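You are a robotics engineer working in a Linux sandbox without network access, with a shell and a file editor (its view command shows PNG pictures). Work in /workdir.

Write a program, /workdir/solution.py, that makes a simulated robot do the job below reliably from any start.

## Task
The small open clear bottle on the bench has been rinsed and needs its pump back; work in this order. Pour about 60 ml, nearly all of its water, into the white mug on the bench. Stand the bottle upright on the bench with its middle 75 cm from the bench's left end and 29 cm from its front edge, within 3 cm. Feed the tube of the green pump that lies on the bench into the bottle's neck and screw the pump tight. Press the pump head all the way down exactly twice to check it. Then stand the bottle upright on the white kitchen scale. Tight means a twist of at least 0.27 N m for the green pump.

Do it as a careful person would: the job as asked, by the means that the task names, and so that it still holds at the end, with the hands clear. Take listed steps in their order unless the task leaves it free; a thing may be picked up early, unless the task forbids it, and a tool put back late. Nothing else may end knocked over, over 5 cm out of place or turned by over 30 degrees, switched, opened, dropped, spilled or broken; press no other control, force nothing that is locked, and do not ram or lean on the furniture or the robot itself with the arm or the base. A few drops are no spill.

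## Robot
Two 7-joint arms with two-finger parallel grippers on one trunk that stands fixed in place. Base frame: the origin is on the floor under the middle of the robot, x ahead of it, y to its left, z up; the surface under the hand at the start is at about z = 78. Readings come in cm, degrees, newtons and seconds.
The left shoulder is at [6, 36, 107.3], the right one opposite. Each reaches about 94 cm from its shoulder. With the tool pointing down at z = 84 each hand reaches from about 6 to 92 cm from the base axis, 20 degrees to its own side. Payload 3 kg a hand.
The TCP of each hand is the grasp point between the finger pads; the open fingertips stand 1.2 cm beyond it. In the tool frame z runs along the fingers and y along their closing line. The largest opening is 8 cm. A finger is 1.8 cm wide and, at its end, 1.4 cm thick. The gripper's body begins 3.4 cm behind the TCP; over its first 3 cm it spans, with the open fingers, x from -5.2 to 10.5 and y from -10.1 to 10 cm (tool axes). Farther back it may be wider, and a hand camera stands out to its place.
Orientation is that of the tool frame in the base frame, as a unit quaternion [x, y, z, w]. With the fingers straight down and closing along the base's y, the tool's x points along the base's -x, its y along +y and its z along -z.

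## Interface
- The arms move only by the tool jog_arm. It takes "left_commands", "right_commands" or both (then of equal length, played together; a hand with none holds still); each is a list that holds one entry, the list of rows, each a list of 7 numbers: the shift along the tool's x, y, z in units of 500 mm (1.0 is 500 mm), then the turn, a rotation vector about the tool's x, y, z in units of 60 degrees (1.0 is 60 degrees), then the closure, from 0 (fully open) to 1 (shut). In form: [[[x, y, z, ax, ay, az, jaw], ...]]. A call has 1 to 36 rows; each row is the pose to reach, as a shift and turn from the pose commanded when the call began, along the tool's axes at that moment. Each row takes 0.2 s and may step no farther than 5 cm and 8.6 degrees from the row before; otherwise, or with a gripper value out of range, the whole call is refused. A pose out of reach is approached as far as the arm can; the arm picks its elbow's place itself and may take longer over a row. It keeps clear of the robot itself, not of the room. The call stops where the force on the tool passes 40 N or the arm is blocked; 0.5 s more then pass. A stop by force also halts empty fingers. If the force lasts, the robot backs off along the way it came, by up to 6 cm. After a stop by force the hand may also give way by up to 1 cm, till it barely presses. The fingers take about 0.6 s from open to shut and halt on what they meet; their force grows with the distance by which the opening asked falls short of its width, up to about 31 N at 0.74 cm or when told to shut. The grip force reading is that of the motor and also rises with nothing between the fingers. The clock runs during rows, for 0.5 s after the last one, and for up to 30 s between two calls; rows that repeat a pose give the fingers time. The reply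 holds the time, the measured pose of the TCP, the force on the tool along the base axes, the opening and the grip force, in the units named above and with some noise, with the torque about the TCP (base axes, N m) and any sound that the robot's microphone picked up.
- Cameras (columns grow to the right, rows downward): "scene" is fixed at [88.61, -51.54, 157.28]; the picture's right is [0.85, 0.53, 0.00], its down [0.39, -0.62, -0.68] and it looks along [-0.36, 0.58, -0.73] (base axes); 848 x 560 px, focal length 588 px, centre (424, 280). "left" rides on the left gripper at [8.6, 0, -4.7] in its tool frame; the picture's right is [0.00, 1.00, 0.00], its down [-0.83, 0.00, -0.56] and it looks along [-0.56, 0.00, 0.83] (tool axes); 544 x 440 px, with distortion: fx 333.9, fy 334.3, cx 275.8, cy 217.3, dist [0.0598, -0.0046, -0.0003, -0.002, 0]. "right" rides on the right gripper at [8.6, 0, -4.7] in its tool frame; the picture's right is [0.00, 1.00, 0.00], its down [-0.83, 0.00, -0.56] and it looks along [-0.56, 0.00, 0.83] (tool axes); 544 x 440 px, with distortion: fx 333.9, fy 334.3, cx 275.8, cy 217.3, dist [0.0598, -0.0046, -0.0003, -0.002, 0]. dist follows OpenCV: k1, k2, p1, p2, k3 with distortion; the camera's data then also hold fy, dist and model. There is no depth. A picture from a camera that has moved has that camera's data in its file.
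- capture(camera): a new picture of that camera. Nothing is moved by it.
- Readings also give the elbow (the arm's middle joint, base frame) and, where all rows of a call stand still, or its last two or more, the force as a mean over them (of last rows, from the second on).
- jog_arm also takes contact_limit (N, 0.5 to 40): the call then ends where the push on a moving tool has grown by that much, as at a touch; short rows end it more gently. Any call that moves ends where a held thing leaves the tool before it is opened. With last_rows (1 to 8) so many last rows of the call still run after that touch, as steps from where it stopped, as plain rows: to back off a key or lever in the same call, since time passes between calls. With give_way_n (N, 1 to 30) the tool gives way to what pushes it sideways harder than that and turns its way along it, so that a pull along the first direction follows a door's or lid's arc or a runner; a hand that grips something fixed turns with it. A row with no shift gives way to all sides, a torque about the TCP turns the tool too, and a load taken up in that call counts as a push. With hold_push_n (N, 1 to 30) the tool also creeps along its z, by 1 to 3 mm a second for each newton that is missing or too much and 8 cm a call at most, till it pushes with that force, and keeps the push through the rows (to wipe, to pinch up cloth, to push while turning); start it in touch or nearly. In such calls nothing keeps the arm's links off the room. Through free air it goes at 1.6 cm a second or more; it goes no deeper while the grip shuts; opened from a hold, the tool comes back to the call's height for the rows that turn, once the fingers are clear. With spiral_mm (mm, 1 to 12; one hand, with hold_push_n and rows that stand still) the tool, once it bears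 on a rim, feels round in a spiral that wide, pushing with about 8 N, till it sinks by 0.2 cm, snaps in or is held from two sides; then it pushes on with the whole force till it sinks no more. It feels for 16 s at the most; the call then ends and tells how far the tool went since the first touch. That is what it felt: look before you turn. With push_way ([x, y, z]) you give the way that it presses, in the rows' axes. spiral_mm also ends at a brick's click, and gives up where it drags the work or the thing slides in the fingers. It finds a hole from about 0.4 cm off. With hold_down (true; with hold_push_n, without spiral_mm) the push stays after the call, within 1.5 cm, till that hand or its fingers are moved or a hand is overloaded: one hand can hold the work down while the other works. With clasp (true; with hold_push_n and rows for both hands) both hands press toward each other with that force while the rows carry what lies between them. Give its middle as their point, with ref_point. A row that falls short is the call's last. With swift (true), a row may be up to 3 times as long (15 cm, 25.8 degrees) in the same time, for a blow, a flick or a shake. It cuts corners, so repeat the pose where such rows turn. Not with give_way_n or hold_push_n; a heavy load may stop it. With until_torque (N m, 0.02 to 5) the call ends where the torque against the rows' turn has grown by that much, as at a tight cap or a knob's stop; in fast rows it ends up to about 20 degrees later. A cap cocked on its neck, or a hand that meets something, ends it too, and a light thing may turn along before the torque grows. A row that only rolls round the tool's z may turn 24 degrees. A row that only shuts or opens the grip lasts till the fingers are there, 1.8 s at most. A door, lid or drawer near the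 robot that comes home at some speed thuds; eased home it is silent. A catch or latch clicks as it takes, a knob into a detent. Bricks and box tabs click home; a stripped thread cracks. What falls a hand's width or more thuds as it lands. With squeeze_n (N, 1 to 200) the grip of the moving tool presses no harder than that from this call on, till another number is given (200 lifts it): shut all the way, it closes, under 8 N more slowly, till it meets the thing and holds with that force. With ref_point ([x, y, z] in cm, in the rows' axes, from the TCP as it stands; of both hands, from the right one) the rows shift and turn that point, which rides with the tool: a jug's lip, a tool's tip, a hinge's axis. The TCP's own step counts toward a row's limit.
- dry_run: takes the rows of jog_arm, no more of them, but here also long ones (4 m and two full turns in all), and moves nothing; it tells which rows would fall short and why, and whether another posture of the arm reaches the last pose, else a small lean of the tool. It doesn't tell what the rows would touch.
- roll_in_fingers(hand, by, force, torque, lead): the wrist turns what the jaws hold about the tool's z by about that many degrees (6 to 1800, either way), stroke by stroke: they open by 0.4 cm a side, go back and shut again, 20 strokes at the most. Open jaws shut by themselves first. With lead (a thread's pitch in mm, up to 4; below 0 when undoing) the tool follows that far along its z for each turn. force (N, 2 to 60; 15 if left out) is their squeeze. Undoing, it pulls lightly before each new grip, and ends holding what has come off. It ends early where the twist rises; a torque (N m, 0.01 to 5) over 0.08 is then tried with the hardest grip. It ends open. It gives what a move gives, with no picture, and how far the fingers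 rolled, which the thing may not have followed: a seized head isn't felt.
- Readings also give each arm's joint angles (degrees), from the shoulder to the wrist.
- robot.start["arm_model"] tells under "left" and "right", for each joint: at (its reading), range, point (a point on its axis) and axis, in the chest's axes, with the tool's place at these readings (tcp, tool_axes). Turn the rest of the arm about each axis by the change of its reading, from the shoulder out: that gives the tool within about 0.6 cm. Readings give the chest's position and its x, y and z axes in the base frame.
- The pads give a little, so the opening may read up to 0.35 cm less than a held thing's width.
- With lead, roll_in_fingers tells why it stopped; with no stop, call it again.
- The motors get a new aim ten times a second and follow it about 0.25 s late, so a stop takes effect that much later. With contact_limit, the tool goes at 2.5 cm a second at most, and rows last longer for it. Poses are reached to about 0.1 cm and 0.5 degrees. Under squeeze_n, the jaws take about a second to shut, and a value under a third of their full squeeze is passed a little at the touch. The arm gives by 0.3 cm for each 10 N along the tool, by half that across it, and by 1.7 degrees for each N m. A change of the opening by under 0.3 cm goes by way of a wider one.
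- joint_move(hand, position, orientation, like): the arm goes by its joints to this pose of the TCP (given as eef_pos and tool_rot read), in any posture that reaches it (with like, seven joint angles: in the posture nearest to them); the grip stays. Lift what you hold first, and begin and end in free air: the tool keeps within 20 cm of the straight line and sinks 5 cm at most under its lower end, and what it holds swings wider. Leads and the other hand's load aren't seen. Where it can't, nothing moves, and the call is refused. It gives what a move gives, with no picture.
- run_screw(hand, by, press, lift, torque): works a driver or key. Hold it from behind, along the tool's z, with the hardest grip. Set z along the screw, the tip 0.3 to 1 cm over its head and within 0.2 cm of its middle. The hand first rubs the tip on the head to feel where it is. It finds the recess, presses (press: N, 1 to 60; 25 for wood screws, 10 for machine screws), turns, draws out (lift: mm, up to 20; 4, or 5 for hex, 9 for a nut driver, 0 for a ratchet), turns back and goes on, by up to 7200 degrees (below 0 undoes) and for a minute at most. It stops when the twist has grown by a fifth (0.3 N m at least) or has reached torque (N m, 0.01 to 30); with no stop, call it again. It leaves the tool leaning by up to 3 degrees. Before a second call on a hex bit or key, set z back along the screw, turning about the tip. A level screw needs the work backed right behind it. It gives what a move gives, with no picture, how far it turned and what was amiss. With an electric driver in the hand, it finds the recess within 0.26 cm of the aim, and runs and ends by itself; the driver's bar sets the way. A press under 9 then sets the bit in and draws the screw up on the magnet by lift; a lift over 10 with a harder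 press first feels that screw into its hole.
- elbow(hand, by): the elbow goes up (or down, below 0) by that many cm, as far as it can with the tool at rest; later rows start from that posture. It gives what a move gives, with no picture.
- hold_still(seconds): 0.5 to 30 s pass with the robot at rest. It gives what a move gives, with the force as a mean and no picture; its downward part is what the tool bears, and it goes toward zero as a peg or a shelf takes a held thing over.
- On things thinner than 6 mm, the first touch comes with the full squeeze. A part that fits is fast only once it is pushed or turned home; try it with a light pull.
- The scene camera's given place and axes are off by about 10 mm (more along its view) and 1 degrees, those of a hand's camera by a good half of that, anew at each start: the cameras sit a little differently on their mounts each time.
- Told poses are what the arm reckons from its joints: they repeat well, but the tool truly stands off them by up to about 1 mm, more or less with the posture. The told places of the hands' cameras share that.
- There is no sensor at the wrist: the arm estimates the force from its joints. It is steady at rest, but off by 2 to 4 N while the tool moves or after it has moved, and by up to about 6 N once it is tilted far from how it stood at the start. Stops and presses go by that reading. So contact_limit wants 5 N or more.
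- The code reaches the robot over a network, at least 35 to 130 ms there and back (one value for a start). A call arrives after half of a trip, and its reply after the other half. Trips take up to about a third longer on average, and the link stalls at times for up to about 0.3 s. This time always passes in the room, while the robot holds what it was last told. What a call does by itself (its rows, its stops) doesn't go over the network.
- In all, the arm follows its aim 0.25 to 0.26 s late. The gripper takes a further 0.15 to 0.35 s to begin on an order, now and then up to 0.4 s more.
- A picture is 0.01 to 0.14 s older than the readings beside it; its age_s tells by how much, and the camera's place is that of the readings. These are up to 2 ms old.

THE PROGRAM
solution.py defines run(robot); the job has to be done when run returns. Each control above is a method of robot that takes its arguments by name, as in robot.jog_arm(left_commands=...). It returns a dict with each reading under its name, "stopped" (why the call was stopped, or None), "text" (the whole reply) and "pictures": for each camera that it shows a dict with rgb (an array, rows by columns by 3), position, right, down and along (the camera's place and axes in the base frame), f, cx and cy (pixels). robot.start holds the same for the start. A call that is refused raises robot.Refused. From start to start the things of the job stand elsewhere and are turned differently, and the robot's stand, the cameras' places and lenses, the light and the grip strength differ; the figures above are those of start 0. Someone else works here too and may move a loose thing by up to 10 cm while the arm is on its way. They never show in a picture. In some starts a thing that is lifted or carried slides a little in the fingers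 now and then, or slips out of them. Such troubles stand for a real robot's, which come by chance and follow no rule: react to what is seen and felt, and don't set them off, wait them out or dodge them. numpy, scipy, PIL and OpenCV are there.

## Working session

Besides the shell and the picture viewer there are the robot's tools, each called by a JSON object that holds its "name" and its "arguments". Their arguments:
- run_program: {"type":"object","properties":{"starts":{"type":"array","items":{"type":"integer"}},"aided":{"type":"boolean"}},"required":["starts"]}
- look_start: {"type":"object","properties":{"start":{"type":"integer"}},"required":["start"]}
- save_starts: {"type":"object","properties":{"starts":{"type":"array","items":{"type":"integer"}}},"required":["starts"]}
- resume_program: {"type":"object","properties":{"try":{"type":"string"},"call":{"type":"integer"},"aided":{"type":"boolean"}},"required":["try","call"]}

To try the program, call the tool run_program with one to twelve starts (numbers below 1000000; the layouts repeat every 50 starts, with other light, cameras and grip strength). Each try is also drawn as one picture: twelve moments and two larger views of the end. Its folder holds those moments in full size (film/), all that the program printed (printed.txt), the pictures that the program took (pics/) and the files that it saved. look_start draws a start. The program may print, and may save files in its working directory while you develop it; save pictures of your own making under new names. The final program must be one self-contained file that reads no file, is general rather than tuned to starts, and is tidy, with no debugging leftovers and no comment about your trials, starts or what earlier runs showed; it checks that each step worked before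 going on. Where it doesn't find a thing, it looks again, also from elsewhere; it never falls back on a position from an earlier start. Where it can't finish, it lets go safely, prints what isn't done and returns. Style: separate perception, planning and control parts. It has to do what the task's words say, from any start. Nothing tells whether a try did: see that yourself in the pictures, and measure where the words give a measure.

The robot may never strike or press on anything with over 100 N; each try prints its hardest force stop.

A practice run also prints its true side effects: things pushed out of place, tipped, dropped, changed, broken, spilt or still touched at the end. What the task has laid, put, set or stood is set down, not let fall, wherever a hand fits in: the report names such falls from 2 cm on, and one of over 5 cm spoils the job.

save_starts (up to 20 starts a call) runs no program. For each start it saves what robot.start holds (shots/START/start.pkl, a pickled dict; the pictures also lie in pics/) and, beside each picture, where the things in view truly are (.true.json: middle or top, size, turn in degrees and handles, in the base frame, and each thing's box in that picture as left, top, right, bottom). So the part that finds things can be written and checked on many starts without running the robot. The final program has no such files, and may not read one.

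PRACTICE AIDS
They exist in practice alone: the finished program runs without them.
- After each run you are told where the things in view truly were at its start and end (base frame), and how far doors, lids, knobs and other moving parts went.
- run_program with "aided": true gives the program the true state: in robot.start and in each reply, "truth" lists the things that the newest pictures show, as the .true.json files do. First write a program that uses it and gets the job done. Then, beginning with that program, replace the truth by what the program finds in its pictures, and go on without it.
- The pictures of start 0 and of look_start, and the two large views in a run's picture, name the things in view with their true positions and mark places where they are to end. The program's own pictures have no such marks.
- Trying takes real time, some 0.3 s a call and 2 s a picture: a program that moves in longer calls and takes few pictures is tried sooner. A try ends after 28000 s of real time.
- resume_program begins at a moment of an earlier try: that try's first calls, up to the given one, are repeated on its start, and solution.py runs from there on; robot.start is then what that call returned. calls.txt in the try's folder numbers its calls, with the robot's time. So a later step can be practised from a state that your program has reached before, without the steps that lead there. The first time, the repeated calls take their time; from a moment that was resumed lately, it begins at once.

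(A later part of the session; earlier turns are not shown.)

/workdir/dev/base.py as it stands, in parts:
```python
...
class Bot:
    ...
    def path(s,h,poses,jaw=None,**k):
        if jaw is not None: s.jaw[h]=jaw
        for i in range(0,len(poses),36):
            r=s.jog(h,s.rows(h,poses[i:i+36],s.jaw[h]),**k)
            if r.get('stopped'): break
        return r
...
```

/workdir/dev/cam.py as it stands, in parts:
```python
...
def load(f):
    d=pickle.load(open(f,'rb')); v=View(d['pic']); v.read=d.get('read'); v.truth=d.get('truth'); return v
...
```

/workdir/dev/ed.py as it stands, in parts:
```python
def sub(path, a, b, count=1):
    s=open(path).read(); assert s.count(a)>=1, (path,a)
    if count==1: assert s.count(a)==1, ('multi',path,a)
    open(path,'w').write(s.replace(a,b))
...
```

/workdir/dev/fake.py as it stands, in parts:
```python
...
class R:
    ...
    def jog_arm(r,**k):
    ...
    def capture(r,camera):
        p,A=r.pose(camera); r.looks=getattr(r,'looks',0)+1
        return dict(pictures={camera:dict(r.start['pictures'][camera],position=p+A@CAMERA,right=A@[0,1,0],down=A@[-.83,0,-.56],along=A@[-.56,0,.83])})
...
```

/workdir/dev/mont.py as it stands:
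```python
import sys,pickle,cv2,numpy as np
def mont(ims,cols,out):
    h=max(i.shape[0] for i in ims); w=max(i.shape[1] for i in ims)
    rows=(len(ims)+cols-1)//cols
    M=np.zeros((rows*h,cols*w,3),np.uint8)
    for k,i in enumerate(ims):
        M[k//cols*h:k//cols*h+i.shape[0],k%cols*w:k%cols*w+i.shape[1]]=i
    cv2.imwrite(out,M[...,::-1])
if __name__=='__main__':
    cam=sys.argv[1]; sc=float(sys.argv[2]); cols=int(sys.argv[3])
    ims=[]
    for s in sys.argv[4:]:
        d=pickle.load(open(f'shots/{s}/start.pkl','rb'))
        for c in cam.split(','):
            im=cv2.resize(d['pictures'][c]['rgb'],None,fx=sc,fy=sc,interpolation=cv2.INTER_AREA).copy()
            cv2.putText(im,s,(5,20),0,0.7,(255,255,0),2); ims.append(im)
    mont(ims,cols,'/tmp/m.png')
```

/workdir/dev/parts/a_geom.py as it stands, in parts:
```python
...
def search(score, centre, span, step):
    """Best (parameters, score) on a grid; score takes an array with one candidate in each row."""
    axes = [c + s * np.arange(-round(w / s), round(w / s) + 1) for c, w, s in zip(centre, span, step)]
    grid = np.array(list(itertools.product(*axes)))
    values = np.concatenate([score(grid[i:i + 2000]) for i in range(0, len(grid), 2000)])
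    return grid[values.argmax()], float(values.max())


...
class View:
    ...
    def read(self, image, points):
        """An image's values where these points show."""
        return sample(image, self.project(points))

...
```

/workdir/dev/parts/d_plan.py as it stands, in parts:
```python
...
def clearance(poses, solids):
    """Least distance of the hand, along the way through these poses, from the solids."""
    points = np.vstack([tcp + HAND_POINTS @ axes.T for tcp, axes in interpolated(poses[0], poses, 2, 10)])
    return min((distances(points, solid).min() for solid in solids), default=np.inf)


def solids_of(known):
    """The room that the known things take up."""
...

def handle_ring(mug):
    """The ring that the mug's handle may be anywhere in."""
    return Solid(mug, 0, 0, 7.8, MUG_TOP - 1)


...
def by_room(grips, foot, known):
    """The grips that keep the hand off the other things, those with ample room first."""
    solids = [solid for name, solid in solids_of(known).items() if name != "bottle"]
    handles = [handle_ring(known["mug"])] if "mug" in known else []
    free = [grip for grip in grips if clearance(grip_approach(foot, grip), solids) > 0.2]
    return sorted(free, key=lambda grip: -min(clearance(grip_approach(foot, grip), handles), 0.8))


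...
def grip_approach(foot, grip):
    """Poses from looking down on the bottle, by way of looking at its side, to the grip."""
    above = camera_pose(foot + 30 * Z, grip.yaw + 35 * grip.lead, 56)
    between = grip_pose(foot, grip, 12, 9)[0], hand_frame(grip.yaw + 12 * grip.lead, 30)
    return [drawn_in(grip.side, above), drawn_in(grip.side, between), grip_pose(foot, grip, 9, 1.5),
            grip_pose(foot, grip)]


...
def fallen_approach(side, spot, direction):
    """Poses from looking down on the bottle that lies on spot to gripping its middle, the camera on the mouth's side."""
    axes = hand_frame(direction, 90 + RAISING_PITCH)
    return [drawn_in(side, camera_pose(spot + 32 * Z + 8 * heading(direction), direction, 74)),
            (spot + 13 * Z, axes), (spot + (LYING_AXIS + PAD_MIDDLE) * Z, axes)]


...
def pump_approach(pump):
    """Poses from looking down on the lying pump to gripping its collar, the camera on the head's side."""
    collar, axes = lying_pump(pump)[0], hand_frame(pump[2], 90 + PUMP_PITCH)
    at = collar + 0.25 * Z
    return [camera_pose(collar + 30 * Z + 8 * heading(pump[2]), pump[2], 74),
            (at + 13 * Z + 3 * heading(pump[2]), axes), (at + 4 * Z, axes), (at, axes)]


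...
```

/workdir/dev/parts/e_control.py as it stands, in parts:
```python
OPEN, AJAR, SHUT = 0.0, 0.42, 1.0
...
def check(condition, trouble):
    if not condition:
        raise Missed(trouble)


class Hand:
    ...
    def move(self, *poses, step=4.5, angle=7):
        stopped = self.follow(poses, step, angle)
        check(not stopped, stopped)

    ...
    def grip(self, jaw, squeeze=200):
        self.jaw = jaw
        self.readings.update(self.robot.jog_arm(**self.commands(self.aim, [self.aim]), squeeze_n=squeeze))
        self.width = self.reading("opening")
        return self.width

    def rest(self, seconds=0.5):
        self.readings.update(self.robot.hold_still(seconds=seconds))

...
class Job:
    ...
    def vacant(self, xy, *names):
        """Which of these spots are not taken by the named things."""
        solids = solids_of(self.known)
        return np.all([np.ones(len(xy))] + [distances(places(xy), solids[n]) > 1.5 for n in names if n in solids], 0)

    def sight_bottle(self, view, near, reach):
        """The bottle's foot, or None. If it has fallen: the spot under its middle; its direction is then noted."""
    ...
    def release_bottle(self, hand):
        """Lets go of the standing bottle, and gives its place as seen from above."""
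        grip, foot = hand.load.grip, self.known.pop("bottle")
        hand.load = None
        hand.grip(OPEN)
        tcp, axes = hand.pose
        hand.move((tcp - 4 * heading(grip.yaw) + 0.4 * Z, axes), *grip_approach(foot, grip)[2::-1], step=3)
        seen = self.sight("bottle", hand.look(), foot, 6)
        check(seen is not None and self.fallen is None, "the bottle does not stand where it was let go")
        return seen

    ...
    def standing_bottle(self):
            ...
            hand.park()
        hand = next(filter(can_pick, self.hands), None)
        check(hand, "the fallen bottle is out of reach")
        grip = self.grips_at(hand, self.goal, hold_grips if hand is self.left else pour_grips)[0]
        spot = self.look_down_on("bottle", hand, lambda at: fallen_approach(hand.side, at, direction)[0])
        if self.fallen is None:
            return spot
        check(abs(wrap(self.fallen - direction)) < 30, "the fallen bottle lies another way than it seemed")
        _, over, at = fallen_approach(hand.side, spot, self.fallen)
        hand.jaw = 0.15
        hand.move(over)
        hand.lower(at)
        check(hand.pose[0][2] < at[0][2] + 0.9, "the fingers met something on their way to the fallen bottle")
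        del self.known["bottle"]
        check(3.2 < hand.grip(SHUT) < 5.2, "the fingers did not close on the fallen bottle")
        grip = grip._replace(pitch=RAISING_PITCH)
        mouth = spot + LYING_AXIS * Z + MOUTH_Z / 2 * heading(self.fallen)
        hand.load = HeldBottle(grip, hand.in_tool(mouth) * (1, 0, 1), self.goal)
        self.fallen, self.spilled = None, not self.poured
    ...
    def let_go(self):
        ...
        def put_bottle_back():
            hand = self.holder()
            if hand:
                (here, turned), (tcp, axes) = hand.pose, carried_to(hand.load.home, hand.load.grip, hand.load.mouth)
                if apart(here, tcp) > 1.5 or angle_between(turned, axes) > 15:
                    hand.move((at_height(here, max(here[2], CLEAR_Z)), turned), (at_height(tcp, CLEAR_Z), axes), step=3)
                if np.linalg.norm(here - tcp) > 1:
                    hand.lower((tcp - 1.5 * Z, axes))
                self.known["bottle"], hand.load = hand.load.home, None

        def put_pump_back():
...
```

```bash
cd /workdir && python - <<'E'
import glob,re,numpy as np
res={'bench':[], 'scale':[]}
for f in sorted(glob.glob('runs/0*/log.txt')):
    last=None
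    for l in open(f):
        m=re.search(r'LOOK (\S+) \w+ B\[([^]]*)\] y(\S+)',l)
        if not m: continue
        b=np.array(m.group(2).split(),float)
        if 'release_bottle' in m.group(1) and last is not None and 'set_down' in last[0]:
            d=np.linalg.norm((b-last[1])[:2]); res['scale' if 'scale' in m.group(1) else 'bench'].append((round(d,2),f.split('/')[1]))
        last=(m.group(1),b)
for k,v in res.items(): print(k,len(v),sorted(v)[-6:])
E
```

```text
bench 78 [(np.float64(0.81), '015_start105'), (np.float64(0.85), '016_start113'), (np.float64(0.85), '018_start156'), (np.float64(0.89), '015_start107'), (np.float64(1.55), '011_start56'), (np.float64(1.71), '018_start160')]
scale 39 [(np.float64(1.3), '017_start127'), (np.float64(1.49), '016_start108'), (np.float64(1.75), '016_start111'), (np.float64(2.0), '014_start51'), (np.float64(2.18), '017_start121'), (np.float64(2.31), '014_start73')]
```

```bash
cd /workdir && python - <<'E'
exec(open('dev/lib.py').read())
fs=sorted(glob.glob('runs/023_start219/pics/*.png')); print(fs)
ims=[cv2.imread(f)[...,::-1].copy() for f in fs if not os.path.basename(f).startswith('000')][:3]
ims=[cv2.resize(i,(544,440)) if i.shape[1]!=848 else cv2.resize(i[130:330,380:630],(544,440)) for i in ims]
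mont(ims,3,'/tmp/a.png')
E
```

```text
['runs/023_start219/pics/342_left.png', 'runs/023_start219/pics/343_right.png', 'runs/023_start219/pics/344_scene.png']
```

View /tmp/a.png

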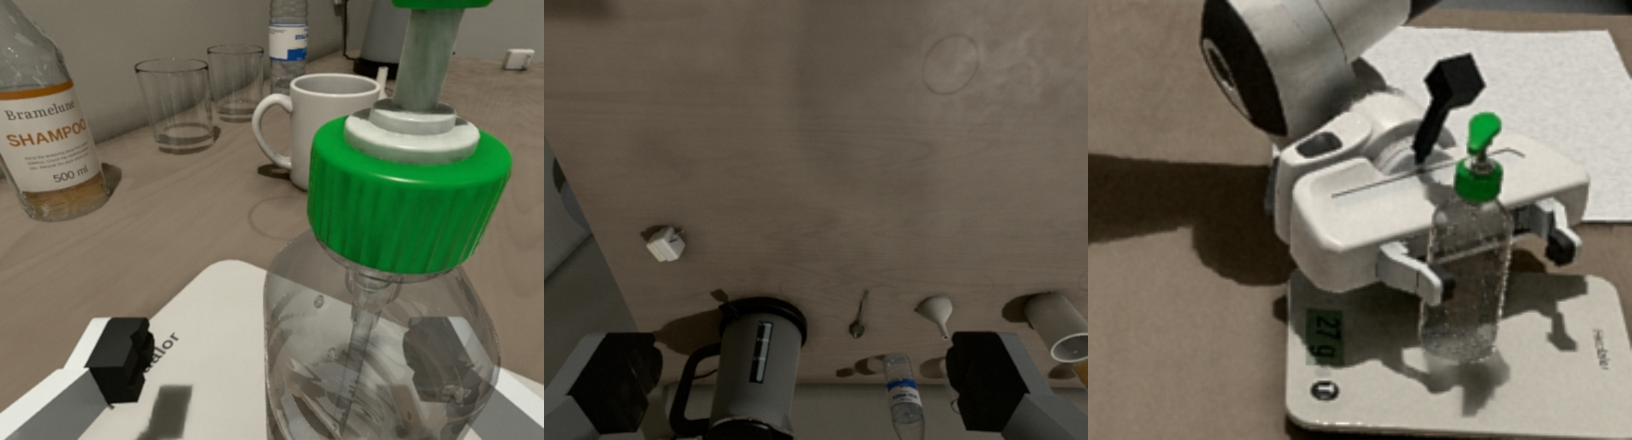

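```bash
cd /workdir && cat > /tmp/rel.py <<'E'
import glob,re,sys,numpy as np
rows=[]
for f in sorted(sum((glob.glob(f'runs/{p}*/log.txt') for p in sys.argv[1:]),[])):
    last=None; jog=None; op=None
    for l in open(f):
        j=re.search(r'^\d+ t\S+ (\S+) ([LR]) (\d+) .*?\[([^]]*)\] y(\S+) p(\S+) q .* F \[([^]]*)\] op (\S+)',l)
        if j:
            e=(j.group(1),j.group(2),np.array(j.group(4).split(),float),float(j.group(5)),np.array(j.group(7).split(','),float))
            if 'set_down' in e[0]: jog=e; op=None
            elif 'release_bottle' in e[0] and op is None: op=e
        m=re.search(r'LOOK (\S+) \w+ B\[([^]]*)\] y(\S+) t(\d+)',l)
        if not m: continue
        b=np.array(m.group(2).split(),float)
        if 'release_bottle' in m.group(1) and last is not None and 'set_down' in last[0] and op:
            d=(b-last[1])[:2]; y=np.radians(jog[3]); a=np.array([np.cos(y),np.sin(y)]); s=np.array([-a[1],a[0]]); t=op[2]-jog[2]
            rows.append((np.linalg.norm(d),f"{f.split('/')[1]} {'scale' if 'scale' in m.group(1) else 'bench'} {jog[1]} ahead {d@a:+.1f} side {d@s:+.1f} dyaw {float(m.group(3))-last[2]:+.0f} tilt {last[3]} F {jog[4]} tcp ahead {t[:2]@a:+.2f} side {t[:2]@s:+.2f} z {t[2]:+.2f}"))
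        last=(m.group(1),b,float(m.group(3)),m.group(4))
rows.sort(reverse=True)
print(len(rows),np.round(np.percentile([r[0] for r in rows],[25,50,75,90,100]),2))
for r in rows[:14]+rows[-6:]: print(r[1])
E
python /tmp/rel.py 01 02
```

```text
117 [0.   0.1  0.2  0.87 2.31]
014_start73 scale L ahead -1.7 side -1.6 dyaw +37 tilt 0 F [-1.4  2.   0.8] tcp ahead -0.09 side -0.03 z -0.01
017_start121 scale L ahead -1.6 side -1.5 dyaw +27 tilt 0 F [-3.  -2.   2.4] tcp ahead -0.01 side -0.00 z +0.01
014_start51 scale L ahead -0.9 side -1.8 dyaw +26 tilt 0 F [-1.6 -0.8  3.3] tcp ahead -0.02 side -0.06 z +0.00
016_start111 scale L ahead +0.0 side -1.7 dyaw -3 tilt 0 F [-1.7 -0.4  1.4] tcp ahead -0.05 side -0.03 z +0.00
018_start160 bench R ahead -0.5 side +1.6 dyaw -5 tilt 1 F [ 1.8  0.3 -2.7] tcp ahead -0.09 side -0.07 z -0.02
011_start56 bench R ahead -1.0 side +1.2 dyaw -1 tilt 8 F [-2.1 -1.1  1.3] tcp ahead -0.01 side -0.00 z +0.00
016_start108 scale L ahead -0.3 side +1.5 dyaw -5 tilt 0 F [ 0.5 -0.3 -3.8] tcp ahead +0.00 side -0.06 z +0.01
017_start127 scale L ahead -0.2 side -1.3 dyaw +1 tilt 1 F [0.  1.8 1.5] tcp ahead +0.02 side +0.03 z -0.01
018_start154 scale L ahead +0.3 side -1.2 dyaw -10 tilt 0 F [-0.2  0.3 -1. ] tcp ahead -0.10 side -0.03 z +0.00
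017_start151 scale L ahead +0.3 side -1.2 dyaw -11 tilt 1 F [-3.   1.2  0.7] tcp ahead -0.02 side -0.08 z +0.00
014_start59 scale L ahead +0.3 side -0.9 dyaw -12 tilt 0 F [-0.5  0.2  1.3] tcp ahead -0.11 side +0.04 z -0.01
015_start107 bench R ahead -0.9 side -0.0 dyaw -3 tilt 8 F [-1.3  3.8  2.6] tcp ahead +0.00 side +0.00 z -0.01
014_start61 scale L ahead +0.1 side -0.9 dyaw -1 tilt 0 F [ 2.8 -0.1  3. ] tcp ahead -0.08 side -0.09 z +0.00
016_start113 bench R ahead -0.9 side -0.1 dyaw +0 tilt 8 F [ 1.2  2.2 -0.2] tcp ahead +0.05 side -0.04 z +0.01
014_start61 bench R ahead +0.0 side +0.0 dyaw -1 tilt 0 F [ 3.9 -0.5  0.6] tcp ahead +0.03 side -0.16 z -0.01
014_start56 bench R ahead +0.0 side +0.0 dyaw +0 tilt 0 F [-1.3 -1.3  2.5] tcp ahead -0.01 side -0.00 z +0.00
014_start51 bench L ahead +0.0 side +0.0 dyaw +0 tilt 1 F [-1.2  3.5  1.5] tcp ahead +0.00 side +0.00 z +0.00
012_start68 bench R ahead +0.0 side +0.0 dyaw +0 tilt 0 F [-0.3  0.4 -0.8] tcp ahead +0.00 side +0.01 z +0.00
012_start51 bench L ahead +0.0 side +0.0 dyaw -1 tilt 1 F [-0.3  4.2  2.2] tcp ahead +0.00 side +0.00 z -0.01
010_start51 bench L ahead +0.0 side +0.0 dyaw +0 tilt 0 F [-0.5  3.5  2.3] tcp ahead +0.00 side +0.00 z -0.01
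```

```bash
cd /workdir && cat > solution.py <<'E'
def tr(robot, tag):
    r = robot.capture(camera="left")
    t = r.get("truth")
    t = t.get("things", []) if isinstance(t, dict) else t
    print(tag, [(x["centre"], x.get("yaw"), x.get("tilt")) for x in t or [] if x["name"] in ("clear bottle",)])
def run(robot):
    tr(robot, "start")
    for jaw in (0.56, 0.5, 0.45, 0.4, 0.3, 0.15, 0.0):
        r = robot.jog_arm(left_commands=[[[0, 0, 0, 0, 0, 0, jaw]]])
        print(r["left_opening"], r["left_finger_force"], r["left_contact_force"], r["left_eef_pos"])
        tr(robot, jaw)
E
```

```text
(no output)
```

{"name": "resume_program", "arguments": {"try": "021_start219", "call": 298, "aided": true}}

```text
start 219: the program ran to its end; ended at 435 s after 15 calls; force stops 0; side effects: none; picture: runs/024_start219/film.png
truly, at the start (base frame, cm): clear bottle middle [57.7, 7.3, 84.4], turned -12.0 degrees; mug middle [89.7, -6.2, 82.7], turned 30.0 degrees; bench top [88.0, -10.0, 78.0], turned -90.0 degrees; green pump head middle [56.0, -19.5, 79.2], slid to -0.0 (shut 0.0, open 1.1); kitchen scale pan top [79.8, 18.0, 79.8], turned -90.0 degrees; green pump middle [64.5, -20.0, 79.4], turned -90.0 degrees; kitchen scale tare button middle [69.4, 12.5, 79.9], slid to -0.0 (shut 0.0, open 0.2); kitchen scale middle [78.0, 18.0, 78.9], turned -90.0 degrees
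truly, at the end (base frame, cm): clear bottle middle [79.5, 18.5, 86.2], turned -20.0 degrees; mug middle [89.7, -6.2, 82.7], turned 30.0 degrees; bench top [88.0, -10.0, 78.0], turned -90.0 degrees; green pump head middle [79.2, 18.0, 95.4], slid to -0.0 (shut 0.0, open 1.1); kitchen scale pan top [79.8, 18.0, 79.8], turned -90.0 degrees; green pump middle [79.5, 18.5, 86.9], turned -46.0 degrees; kitchen scale middle [78.0, 18.0, 78.9], turned -90.0 degrees; kitchen scale tare button middle [69.4, 12.5, 79.9], slid to -0.0 (shut 0.0, open 0.2); soap refill bottle middle [106.0, 23.0, 86.8], turned -82.0 degrees; refill bottle cap middle [106.0, 23.0, 95.0], turned -82.0 degrees; shampoo refill bottle middle [107.0, 9.0, 86.8], turned -100.0 degrees; refill bottle cap middle [107.0, 9.0, 95.0], turned -100.0 degrees; face cloth middle [80.1, 49.9, 78.3], its own corners [[63.8, 64.9, 78.3], [65.1, 34.7, 78.3], [95.5, 35.5, 78.3], [94.1, 65.7, 78.3]], 100% lying open; sponge middle [106.0, 40.0, 79.6]; tumbler middle [107.5, -7.0, 82.6], turned -90.0 degrees
truly, parts that move: green pump head slides from 0 (shut) to 11 (open) mm: -0 at the start, -0 to -0 on the way, -0 at the end; kitchen scale tare button slides from 0 (shut) to 2 (open) mm: -0 at the start, -0 to -0 on the way, -0 at the end
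start [([79.9, 17.9, 86.2], -39.0, 0)]
3.85 17.6 [0.9, 1.0, -1.9] [79.75, 18.19, 86.03]
0.56 [([79.9, 17.8, 86.2], -39.0, 0)]
4.23 10.8 [1.1, 1.0, -1.5] [79.75, 18.19, 86.03]
0.5 [([79.5, 18.5, 86.2], -19.0, 0)]
4.44 0.0 [0.9, 1.3, -1.5] [79.75, 18.19, 86.03]
0.45 [([79.5, 18.5, 86.2], -20.0, 0)]
4.83 0.1 [0.9, 0.9, -1.4] [79.75, 18.19, 86.03]
0.4 [([79.5, 18.5, 86.2], -20.0, 0)]
5.63 0.0 [1.0, 0.9, -1.2] [79.74, 18.19, 86.03]
0.3 [([79.5, 18.5, 86.2], -20.0, 0)]
6.83 0.1 [1.0, 1.0, -1.2] [79.75, 18.19, 86.03]
0.15 [([79.5, 18.5, 86.2], -20.0, 0)]
8.01 0.0 [1.3, 1.1, -1.3] [79.74, 18.19, 86.03]
0.0 [([79.5, 18.5, 86.2], -20.0, 0)]
```

```bash
cd /workdir && cat > /tmp/base.py <<'E'
def tr(robot, tag):
    r = robot.capture(camera="left")
    t = r.get("truth")
    t = t.get("things", []) if isinstance(t, dict) else t
    print(tag, [(x["centre"], x.get("yaw"), x.get("tilt")) for x in t or [] if x["name"] in ("clear bottle",)])
def run(robot):
    for jaw, sq in STEPS:
        r = robot.jog_arm(left_commands=[[[0, 0, 0, 0, 0, 0, jaw]]], squeeze_n=sq)
        print(r["left_opening"], r["left_finger_force"], end=" ")
        tr(robot, jaw)
E
(echo "STEPS=[(0.42,200),(0,200)]"; cat /tmp/base.py) > solution.py
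```

```text
(no output)
```

{"name": "resume_program", "arguments": {"try": "021_start219", "call": 298, "aided": true}}

```text
start 219: the program ran to its end; ended at 430 s after 4 calls; force stops 0; side effects: none; picture: runs/025_start219/film.png
truly, at the start (base frame, cm): clear bottle middle [57.7, 7.3, 84.4], turned -12.0 degrees; mug middle [89.7, -6.2, 82.7], turned 30.0 degrees; bench top [88.0, -10.0, 78.0], turned -90.0 degrees; green pump head middle [56.0, -19.5, 79.2], slid to -0.0 (shut 0.0, open 1.1); kitchen scale pan top [79.8, 18.0, 79.8], turned -90.0 degrees; green pump middle [64.5, -20.0, 79.4], turned -90.0 degrees; kitchen scale tare button middle [69.4, 12.5, 79.9], slid to -0.0 (shut 0.0, open 0.2); kitchen scale middle [78.0, 18.0, 78.9], turned -90.0 degrees
truly, at the end (base frame, cm): clear bottle middle [79.2, 18.6, 86.2], turned -12.0 degrees; mug middle [89.7, -6.2, 82.7], turned 30.0 degrees; bench top [88.0, -10.0, 78.0], turned -90.0 degrees; green pump head middle [79.1, 18.1, 95.4], slid to -0.0 (shut 0.0, open 1.1); kitchen scale pan top [79.8, 18.0, 79.8], turned -90.0 degrees; green pump middle [79.2, 18.6, 86.9], turned -38.0 degrees; kitchen scale middle [78.0, 18.0, 78.9], turned -90.0 degrees; kitchen scale tare button middle [69.4, 12.5, 79.9], slid to -0.0 (shut 0.0, open 0.2); soap refill bottle middle [106.0, 23.0, 86.8], turned -82.0 degrees; refill bottle cap middle [106.0, 23.0, 95.0], turned -82.0 degrees; shampoo refill bottle middle [107.0, 9.0, 86.8], turned -100.0 degrees; refill bottle cap middle [107.0, 9.0, 95.0], turned -100.0 degrees; face cloth middle [80.1, 49.9, 78.3], its own corners [[63.8, 64.9, 78.3], [65.1, 34.7, 78.3], [95.5, 35.5, 78.3], [94.1, 65.7, 78.3]], 100%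 lying open; sponge middle [106.0, 40.0, 79.6]; tumbler middle [107.5, -7.0, 82.6], turned -90.0 degrees
truly, parts that move: green pump head slides from 0 (shut) to 11 (open) mm: -0 at the start, -0 to -0 on the way, -0 at the end; kitchen scale tare button slides from 0 (shut) to 2 (open) mm: -0 at the start, -0 to -0 on the way, -0 at the end
4.62 0.1 0.42 [([79.2, 18.6, 86.2], -12.0, 0)]
8.01 0.0 0 [([79.2, 18.6, 86.2], -12.0, 0)]
```

```bash
cd /workdir && (echo "STEPS=[(1,3),(0.42,3),(0,200)]"; cat /tmp/base.py) > solution.py
```

```text
(no output)
```

{"name": "resume_program", "arguments": {"try": "021_start219", "call": 298, "aided": true}}

```text
start 219: the program ran to its end; ended at 431 s after 6 calls; force stops 0; side effects: none; picture: runs/026_start219/film.png
truly, at the start (base frame, cm): clear bottle middle [57.7, 7.3, 84.4], turned -12.0 degrees; mug middle [89.7, -6.2, 82.7], turned 30.0 degrees; bench top [88.0, -10.0, 78.0], turned -90.0 degrees; green pump head middle [56.0, -19.5, 79.2], slid to -0.0 (shut 0.0, open 1.1); kitchen scale pan top [79.8, 18.0, 79.8], turned -90.0 degrees; green pump middle [64.5, -20.0, 79.4], turned -90.0 degrees; kitchen scale tare button middle [69.4, 12.5, 79.9], slid to -0.0 (shut 0.0, open 0.2); kitchen scale middle [78.0, 18.0, 78.9], turned -90.0 degrees
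truly, at the end (base frame, cm): clear bottle middle [79.6, 17.7, 86.2], turned -39.0 degrees; mug middle [89.7, -6.2, 82.7], turned 30.0 degrees; bench top [88.0, -10.0, 78.0], turned -90.0 degrees; green pump head middle [79.2, 17.3, 95.4], slid to -0.0 (shut 0.0, open 1.1); kitchen scale pan top [79.8, 18.0, 79.8], turned -90.0 degrees; green pump middle [79.6, 17.7, 86.9], turned -65.0 degrees; kitchen scale middle [78.0, 18.0, 78.9], turned -90.0 degrees; kitchen scale tare button middle [69.4, 12.5, 79.9], slid to -0.0 (shut 0.0, open 0.2); soap refill bottle middle [106.0, 23.0, 86.8], turned -82.0 degrees; refill bottle cap middle [106.0, 23.0, 95.0], turned -82.0 degrees; shampoo refill bottle middle [107.0, 9.0, 86.8], turned -100.0 degrees; refill bottle cap middle [107.0, 9.0, 95.0], turned -100.0 degrees; face cloth middle [80.1, 49.9, 78.3], its own corners [[63.8, 64.9, 78.3], [65.1, 34.7, 78.3], [95.5, 35.5, 78.3], [94.1, 65.7, 78.3]], 100% lying open; sponge middle [106.0, 40.0, 79.6]; tumbler middle [107.5, -7.0, 82.6], turned -90.0 degrees
truly, parts that move: green pump head slides from 0 (shut) to 11 (open) mm: -0 at the start, -0 to -0 on the way, -0 at the end; kitchen scale tare button slides from 0 (shut) to 2 (open) mm: -0 at the start, -0 to -0 on the way, -0 at the end
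3.88 6.5 1 [([79.9, 17.9, 86.2], -39.0, 0)]
4.69 0.0 0.42 [([79.6, 17.7, 86.2], -39.0, 0)]
7.98 0.0 0 [([79.6, 17.7, 86.2], -39.0, 0)]
```

```bash
cd /workdir && cat dev/ed.py && python - <<'E'
exec(open('dev/ed.py').read())
sub(E,'''    def rest(self, seconds=0.5):''','''    def release(self):
        """Lets go of what stands: eases the squeeze and opens a little first, or a light thing springs aside."""
        self.load = None
        self.grip(SHUT, 3)
        self.grip(AJAR)
        self.grip(OPEN)

    def rest(self, seconds=0.5):''')
sub(E,'''        hand.load = None
        hand.grip(OPEN)
        tcp, axes = hand.pose
        hand.move((tcp - 4''','''        hand.release()
        tcp, axes = hand.pose
        hand.move((tcp - 4''')
sub(E,'''                self.known["bottle"], hand.load = hand.load.home, None
''','''                self.known["bottle"] = hand.load.home
                hand.release()
''')
sub(E,'''        _, over, at = fallen_approach(hand.side, spot, self.fallen)
''','''        _, over, at = fallen_approach(hand.side, spot, self.fallen)
        check(clearance([over, at], solids_but("bottle", self.known)) > 0.2, "there is no room at the fallen bottle")
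''')
sub(E,'''        solids = solids_of(self.known)
        check(clearance(pump_approach(pump), [solids[name] for name in solids if name != "pump"]) > 0.3,
              "there is no room for the hand at the pump")
''','''        check(clearance(pump_approach(pump), solids_but("pump", self.known)) > 0.3, "there is no room at the pump")
''')
sub(D,'''def handle_ring(mug):''','''def solids_but(name, known):
    return [solid for other, solid in solids_of(known).items() if other != name]


def handle_ring(mug):''')
sub(D,'''    solids = [solid for name, solid in solids_of(known).items() if name != "bottle"]
    handles = [handle_ring(known["mug"])] if "mug" in known else []
    free = [grip for grip in grips if clearance(grip_approach(foot, grip), solids) > 0.2]
''','''    handles = [handle_ring(known["mug"])] if "mug" in known else []
    free = [grip for grip in grips if clearance(grip_approach(foot, grip), solids_but("bottle", known)) > 0.2]
''')
E
cat dev/build.py dev/doc.txt; cat dev/parts/a_geom.py dev/parts/b_mount.py
```

```text
def sub(path, a, b, count=1):
    s=open(path).read(); assert s.count(a)>=1, (path,a)
    if count==1: assert s.count(a)==1, ('multi',path,a)
    open(path,'w').write(s.replace(a,b))
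def between(path, a, b, new):
    s=open(path).read(); i=s.index(a); j=s.index(b,i+1); open(path,'w').write(s[:i]+new+s[j:])
A='/workdir/dev/parts/a_geom.py'; B='/workdir/dev/parts/b_mount.py'; C='/workdir/dev/parts/c_things.py'; D='/workdir/dev/parts/d_plan.py'; E='/workdir/dev/parts/e_control.py'
import sys,glob
heads={'a':'Geometry and camera model','b':'Perception','d':'Planning','e':'Control'}
doc=open('/workdir/dev/doc.txt').read()
out=doc
for f in sorted(glob.glob('/workdir/dev/parts/*.py')):
    k=f.split('/')[-1][0]; s=open(f).read()
    if k in heads and k!='a': s='\n\n# '+'-'*116+'\n# '+heads[k]+'\n# '+'-'*116+'\n\n'+s.lstrip('\n')
    out+=s
if 'dev' in sys.argv: out+=open('/workdir/dev/wrap.py').read()
for a in sys.argv[2:]: out+=open(a).read()
open('/workdir/solution.py','w').write(out); compile(out,'solution.py','exec'); print(len(out.split('\n')),'lines')
"""Empties the clear bottle into the mug, screws its pump back on, tests the pump and stands the bottle on the scale.

Lengths are in cm and angles in degrees, in the base frame. A pose is (place of the TCP, matrix of the tool's axes).
"""
import itertools
from collections import namedtuple

import cv2
import numpy as np
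from scipy.ndimage import binary_fill_holes
from scipy.optimize import minimize
from scipy.spatial.transform import Rotation

X, Y, Z = np.eye(3)
BENCH_Z = 78.0


def unit(v):
    v = np.asarray(v, float)
    return v / np.linalg.norm(v, axis=-1, keepdims=True)


def turn(axis, degrees):
    return Rotation.from_rotvec(np.radians(degrees) * unit(axis)).as_matrix()


def heading(degrees):
    """Level unit vector(s) at these angles from the base's x."""
    a = np.radians(degrees)
    return np.stack([np.cos(a), np.sin(a), np.zeros_like(a)], -1)


def bearing(v):
    return float(np.degrees(np.arctan2(v[1], v[0])))


def wrap(degrees):
    return (degrees + 180) % 360 - 180


def at_height(place, z):
    return np.array([place[0], place[1], z], float)


def apart(a, b):
    """Distance of two places, seen from above."""
    return float(np.hypot(a[0] - b[0], a[1] - b[1]))


def hand_frame(yaw, pitch):
    """Tool axes with the fingers toward yaw, pitched down, and the camera on top."""
    z = np.cos(np.radians(pitch)) * heading(yaw) - np.sin(np.radians(pitch)) * Z
    x = np.sin(np.radians(pitch)) * heading(yaw) + np.cos(np.radians(pitch)) * Z
    return np.column_stack([x, np.cross(z, x), z])


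def sample(image, uv):
    """Bilinear samples of an image at pixel places; zero outside of it."""
    flat = np.nan_to_num(uv.reshape(-1, 2), nan=-9.0).clip(-9, 9999).astype(np.float32)
    count = len(flat)
    flat = np.pad(flat, ((0, -count % 1024), (0, 0))).reshape(-1, 1024, 2)
    values = cv2.remap(image, flat, None, cv2.INTER_LINEAR)
    return values.reshape((-1,) + image.shape[2:])[:count].reshape(uv.shape[:-1] + image.shape[2:])


def blur(image, sigma):
    return cv2.GaussianBlur(image.astype(np.float32), (0, 0), sigma)


def search(score, centre, span, step):
    """Best (parameters, score) on a grid; score takes an array with one candidate in each row."""
    axes = [c + s * np.arange(-round(w / s), round(w / s) + 1) for c, w, s in zip(centre, span, step)]
    grid = np.array(list(itertools.product(*axes)))
    values = np.concatenate([score(grid[i:i + 2000]) for i in range(0, len(grid), 2000)])
    return grid[values.argmax()], float(values.max())


def refine(score, centre, step, rounds=4):
    """Climbs from centre in steps that halve each round."""
    best, step = np.array(centre, float), np.array(step, float)
    offsets = np.array(list(itertools.product((0, -1, 1), repeat=len(best))))
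    for _ in range(rounds):
        for _ in range(6):
            values = score(best + offsets * step)
            best = best + offsets[values.argmax()] * step
            if values.argmax() == 0:
                break
        step = step / 2
    return best, float(values.max())


class View:
    """A picture and the camera model that maps the base frame into it."""

    def __init__(self, picture, mount=(0, 0, 0, 0), wood=None):
        axes = unit([picture["right"], picture["down"], picture["along"]])
        self.origin = np.array(picture["position"], float) + np.array(mount[:3]) @ axes
        self.axes = turn(Z, mount[3]).T @ axes
        self.focal = np.array([picture["f"], picture.get("fy", picture["f"])], float)
        self.centre = np.array([picture["cx"], picture["cy"]], float)
        self.distortion = np.array(picture.get("dist", np.zeros(5)), float)
        self.rgb = np.asarray(picture["rgb"], np.float32)
        self.light = np.log(self.rgb.mean(2) + 6)
        red, green, blue = np.moveaxis(np.log(blur(self.rgb, 0.8) + 6), -1, 0)
        self.warmth = red - blue
        self.green = green - np.maximum(red, blue)
        self.wood, self.wood_light = wood or self.bench_colour()
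        self.neutral = np.clip((self.wood - self.warmth) / 0.16 - 0.2, 0, 1) * (self.green < 0.2)
        self.free = np.ones(self.light.shape, np.float32)
        self._cache = {}

    def bench_colour(self):
        """Warmth (red over blue) and brightness of the bench's wood under this camera's colour cast."""
        uv = self.project(box(np.arange(44.0, 90), np.arange(-40.0, 40), (BENCH_Z,)))
        inside = sample(np.ones_like(self.light), uv) > 0.99
        if inside.sum() < 50:
            return float(np.median(self.warmth)), float(np.median(self.light))
        light, warmth = sample(self.light, uv)[inside], sample(self.warmth, uv)[inside]
        return float(np.percentile(warmth[light > np.percentile(light, 30)], 60)), float(np.percentile(light, 60))

    def pixels(self, local):
        """Pixel places of points given in the camera's axes."""
        depth = np.maximum(local[..., 2], 1e-3)
        x, y = (local[..., 0] / depth).clip(-2, 2), (local[..., 1] / depth).clip(-2, 2)
        k1, k2, p1, p2, k3 = self.distortion
        r = x * x + y * y
        gain = 1 + r * (k1 + r * (k2 + r * k3))
        u = x * gain + 2 * p1 * x * y + p2 * (r + 2 * x * x)
        v = y * gain + 2 * p2 * x * y + p1 * (r + 2 * y * y)
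        return np.stack([u, v], -1) * self.focal + self.centre

    def project(self, points):
        return self.pixels((points - self.origin) @ self.axes.T)

    def on_level(self, uv, z):
        """Where the rays through these pixels meet the level plane at height z."""
        matrix = np.array([[self.focal[0], 0, self.centre[0]], [0, self.focal[1], self.centre[1]], [0, 0, 1]])
        flat = cv2.undistortPoints(np.asarray(uv, float).reshape(-1, 1, 2), matrix, self.distortion).reshape(-1, 2)
        rays = np.c_[flat, np.ones(len(flat))] @ self.axes
        return self.origin + rays * ((z - self.origin[2]) / rays[:, 2:])

    def hide(self, solid):
        """Marks what lies behind a convex solid (its corners, base frame) as unseen."""
        corners = np.round(self.project(solid)).astype(np.int32)
        cv2.fillConvexPoly(self.free, cv2.convexHull(corners), 0)

    def read(self, image, points):
        """An image's values where these points show."""
        return sample(image, self.project(points))

    def pixels_per_cm(self, point):
        return self.focal[0] / np.linalg.norm(point - self.origin)

    def slope(self, sigma):
        """Gradient of the log brightness, in steps per blur width."""
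        if ("slope", sigma) not in self._cache:
            smooth = blur(self.light, sigma)
            self._cache["slope", sigma] = np.dstack(np.gradient(smooth)[::-1]) * np.float32(2.5 * sigma)
        return self._cache["slope", sigma]

    def lines(self, sigma):
        """Direction (as a doubled angle) and clearness of edges of either sign, spread by sigma."""
        sigma = max(round(sigma * 2) / 2, 0.5)
        if ("lines", sigma) not in self._cache:
            gx, gy = np.moveaxis(self.slope(1.0), -1, 0)
            tensor = blur(np.dstack([gx * gx - gy * gy, 2 * gx * gy, gx * gx + gy * gy]), 0.8)
            grain = 6 * np.percentile(tensor[..., 2], 40) + 0.002
            self._cache["lines", sigma] = blur(tensor[..., :2] / (tensor[..., 2:] + grain), sigma)
        return self._cache["lines", sigma]

    def follows(self, segments, sigma):
        """How well edges run along each segment (1 is best, 0 is chance), and whether it is in sight."""
        uv = self.project(segments)
        middle, normal = across(uv[..., 0, :], uv[..., 1, :])
        nx, ny = normal[..., 0], normal[..., 1]
        field = sample(self.lines(sigma), middle)
        return field[..., 0] * (nx * nx - ny * ny) + field[..., 1] * 2 * nx * ny, sample(self.free, middle)


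def across(uv_a, uv_b):
    """Middles and unit normals of short picture segments."""
    along = uv_b - uv_a
    along = along / (np.linalg.norm(along, axis=-1, keepdims=True) + 1e-9)
    return (uv_a + uv_b) / 2, np.stack([along[..., 1], -along[..., 0]], -1)


def ring(radius, z, count=36, start=0, end=360):
    """Segments along a level circle about the z axis."""
    points = radius * heading(np.linspace(start, end, count + 1)) + z * Z
    return np.stack([points[:-1], points[1:]], 1)


def box(xs, ys, zs):
    return np.array(list(itertools.product(xs, ys, zs)), float)


def seen_mean(values, seen, least):
    """Mean of the values that are in sight; with fewer than `least` of them it fades out."""
    return (values * seen).sum(-1) / np.maximum(seen.sum(-1), least)


def places(xy, z=BENCH_Z):
    return np.c_[xy[:, :2], np.full(len(xy), z)]


def peaks(score, centre, reach, step, count, gap):
    """The best few (x, y) of a score, at least gap apart, in a square about centre."""
    offsets = np.arange(-reach, reach + step / 2, step)
    grid = np.array(centre[:2]) + np.array(list(itertools.product(offsets, offsets)))
    values = np.concatenate([score(grid[i:i + 2000]) for i in range(0, len(grid), 2000)])
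    found = []
    for _ in range(count):
        if values.max() == -np.inf:
            break
        found.append(grid[values.argmax()])
        values[np.linalg.norm(grid - found[-1], axis=1) < gap] = -np.inf
    return found


def pad_outline(opening):
    """Segments (tool axes) along the finger pads' outline as the hand camera sees it, dark side in."""
    half, side, tip, round_, back = opening / 2, 0.86, 1.2, 0.46, -0.53
    corner = [(round_ * (1 - np.sin(a)) - side, half, tip - round_ * (1 - np.cos(a)))
              for a in np.radians([0, 20, 40, 60, 80])]
    lines = [[(0.665, half + d, 1.117) for d in np.linspace(0.8, 0.1, 8)],
             corner + [(-side, half, 0.62)],
             [(-side, half, back + d) for d in np.linspace(0.6, 0.1, 4)],
             [(-side, half + d, back) for d in np.linspace(0.1, 0.7, 4)]]
    segments = np.array([pair for line in lines for pair in zip(line[:-1], line[1:])])
    return np.concatenate([segments, segments[:, ::-1] * [1, -1, 1]])


def find_mount(shots):
    """Shift (camera axes) and roll of a hand camera on its mount, from (picture, tool pose, opening) shots."""
    seen = []
    for picture, (tcp, axes), opening in shots:
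        view = View(picture)
        seen.append((view, (tcp + pad_outline(opening) @ axes.T - view.origin) @ view.axes.T))

    def fit(sigma):
        def score(mounts):
            cos, sin = (f(np.radians(mounts[:, 3]))[:, None, None] for f in (np.cos, np.sin))
            total = 0
            for view, pads in seen:
                x, y, z = np.moveaxis(pads - mounts[:, None, None, :3], -1, 0)
                uv = view.pixels(np.stack([cos * x + sin * y, cos * y - sin * x, z], -1))
                middle, normal = across(uv[:, :, 0], uv[:, :, 1])
                step = -(sample(view.slope(sigma), middle) * normal).sum(-1)
                total = total + (step / (np.abs(step) + 1)).mean(1)
            return total / len(seen)
        return score

    mount, _ = search(fit(4), [0, 0, 0, 0], [1.4, 1.4, 2.4, 0], [0.14, 0.14, 0.3, 1])
    mount, _ = refine(fit(2.5), mount, [0.08, 0.08, 0.12, 0.5], 2)
    return refine(fit(1.2), mount, [0.03, 0.03, 0.05, 0.3], 3)
```

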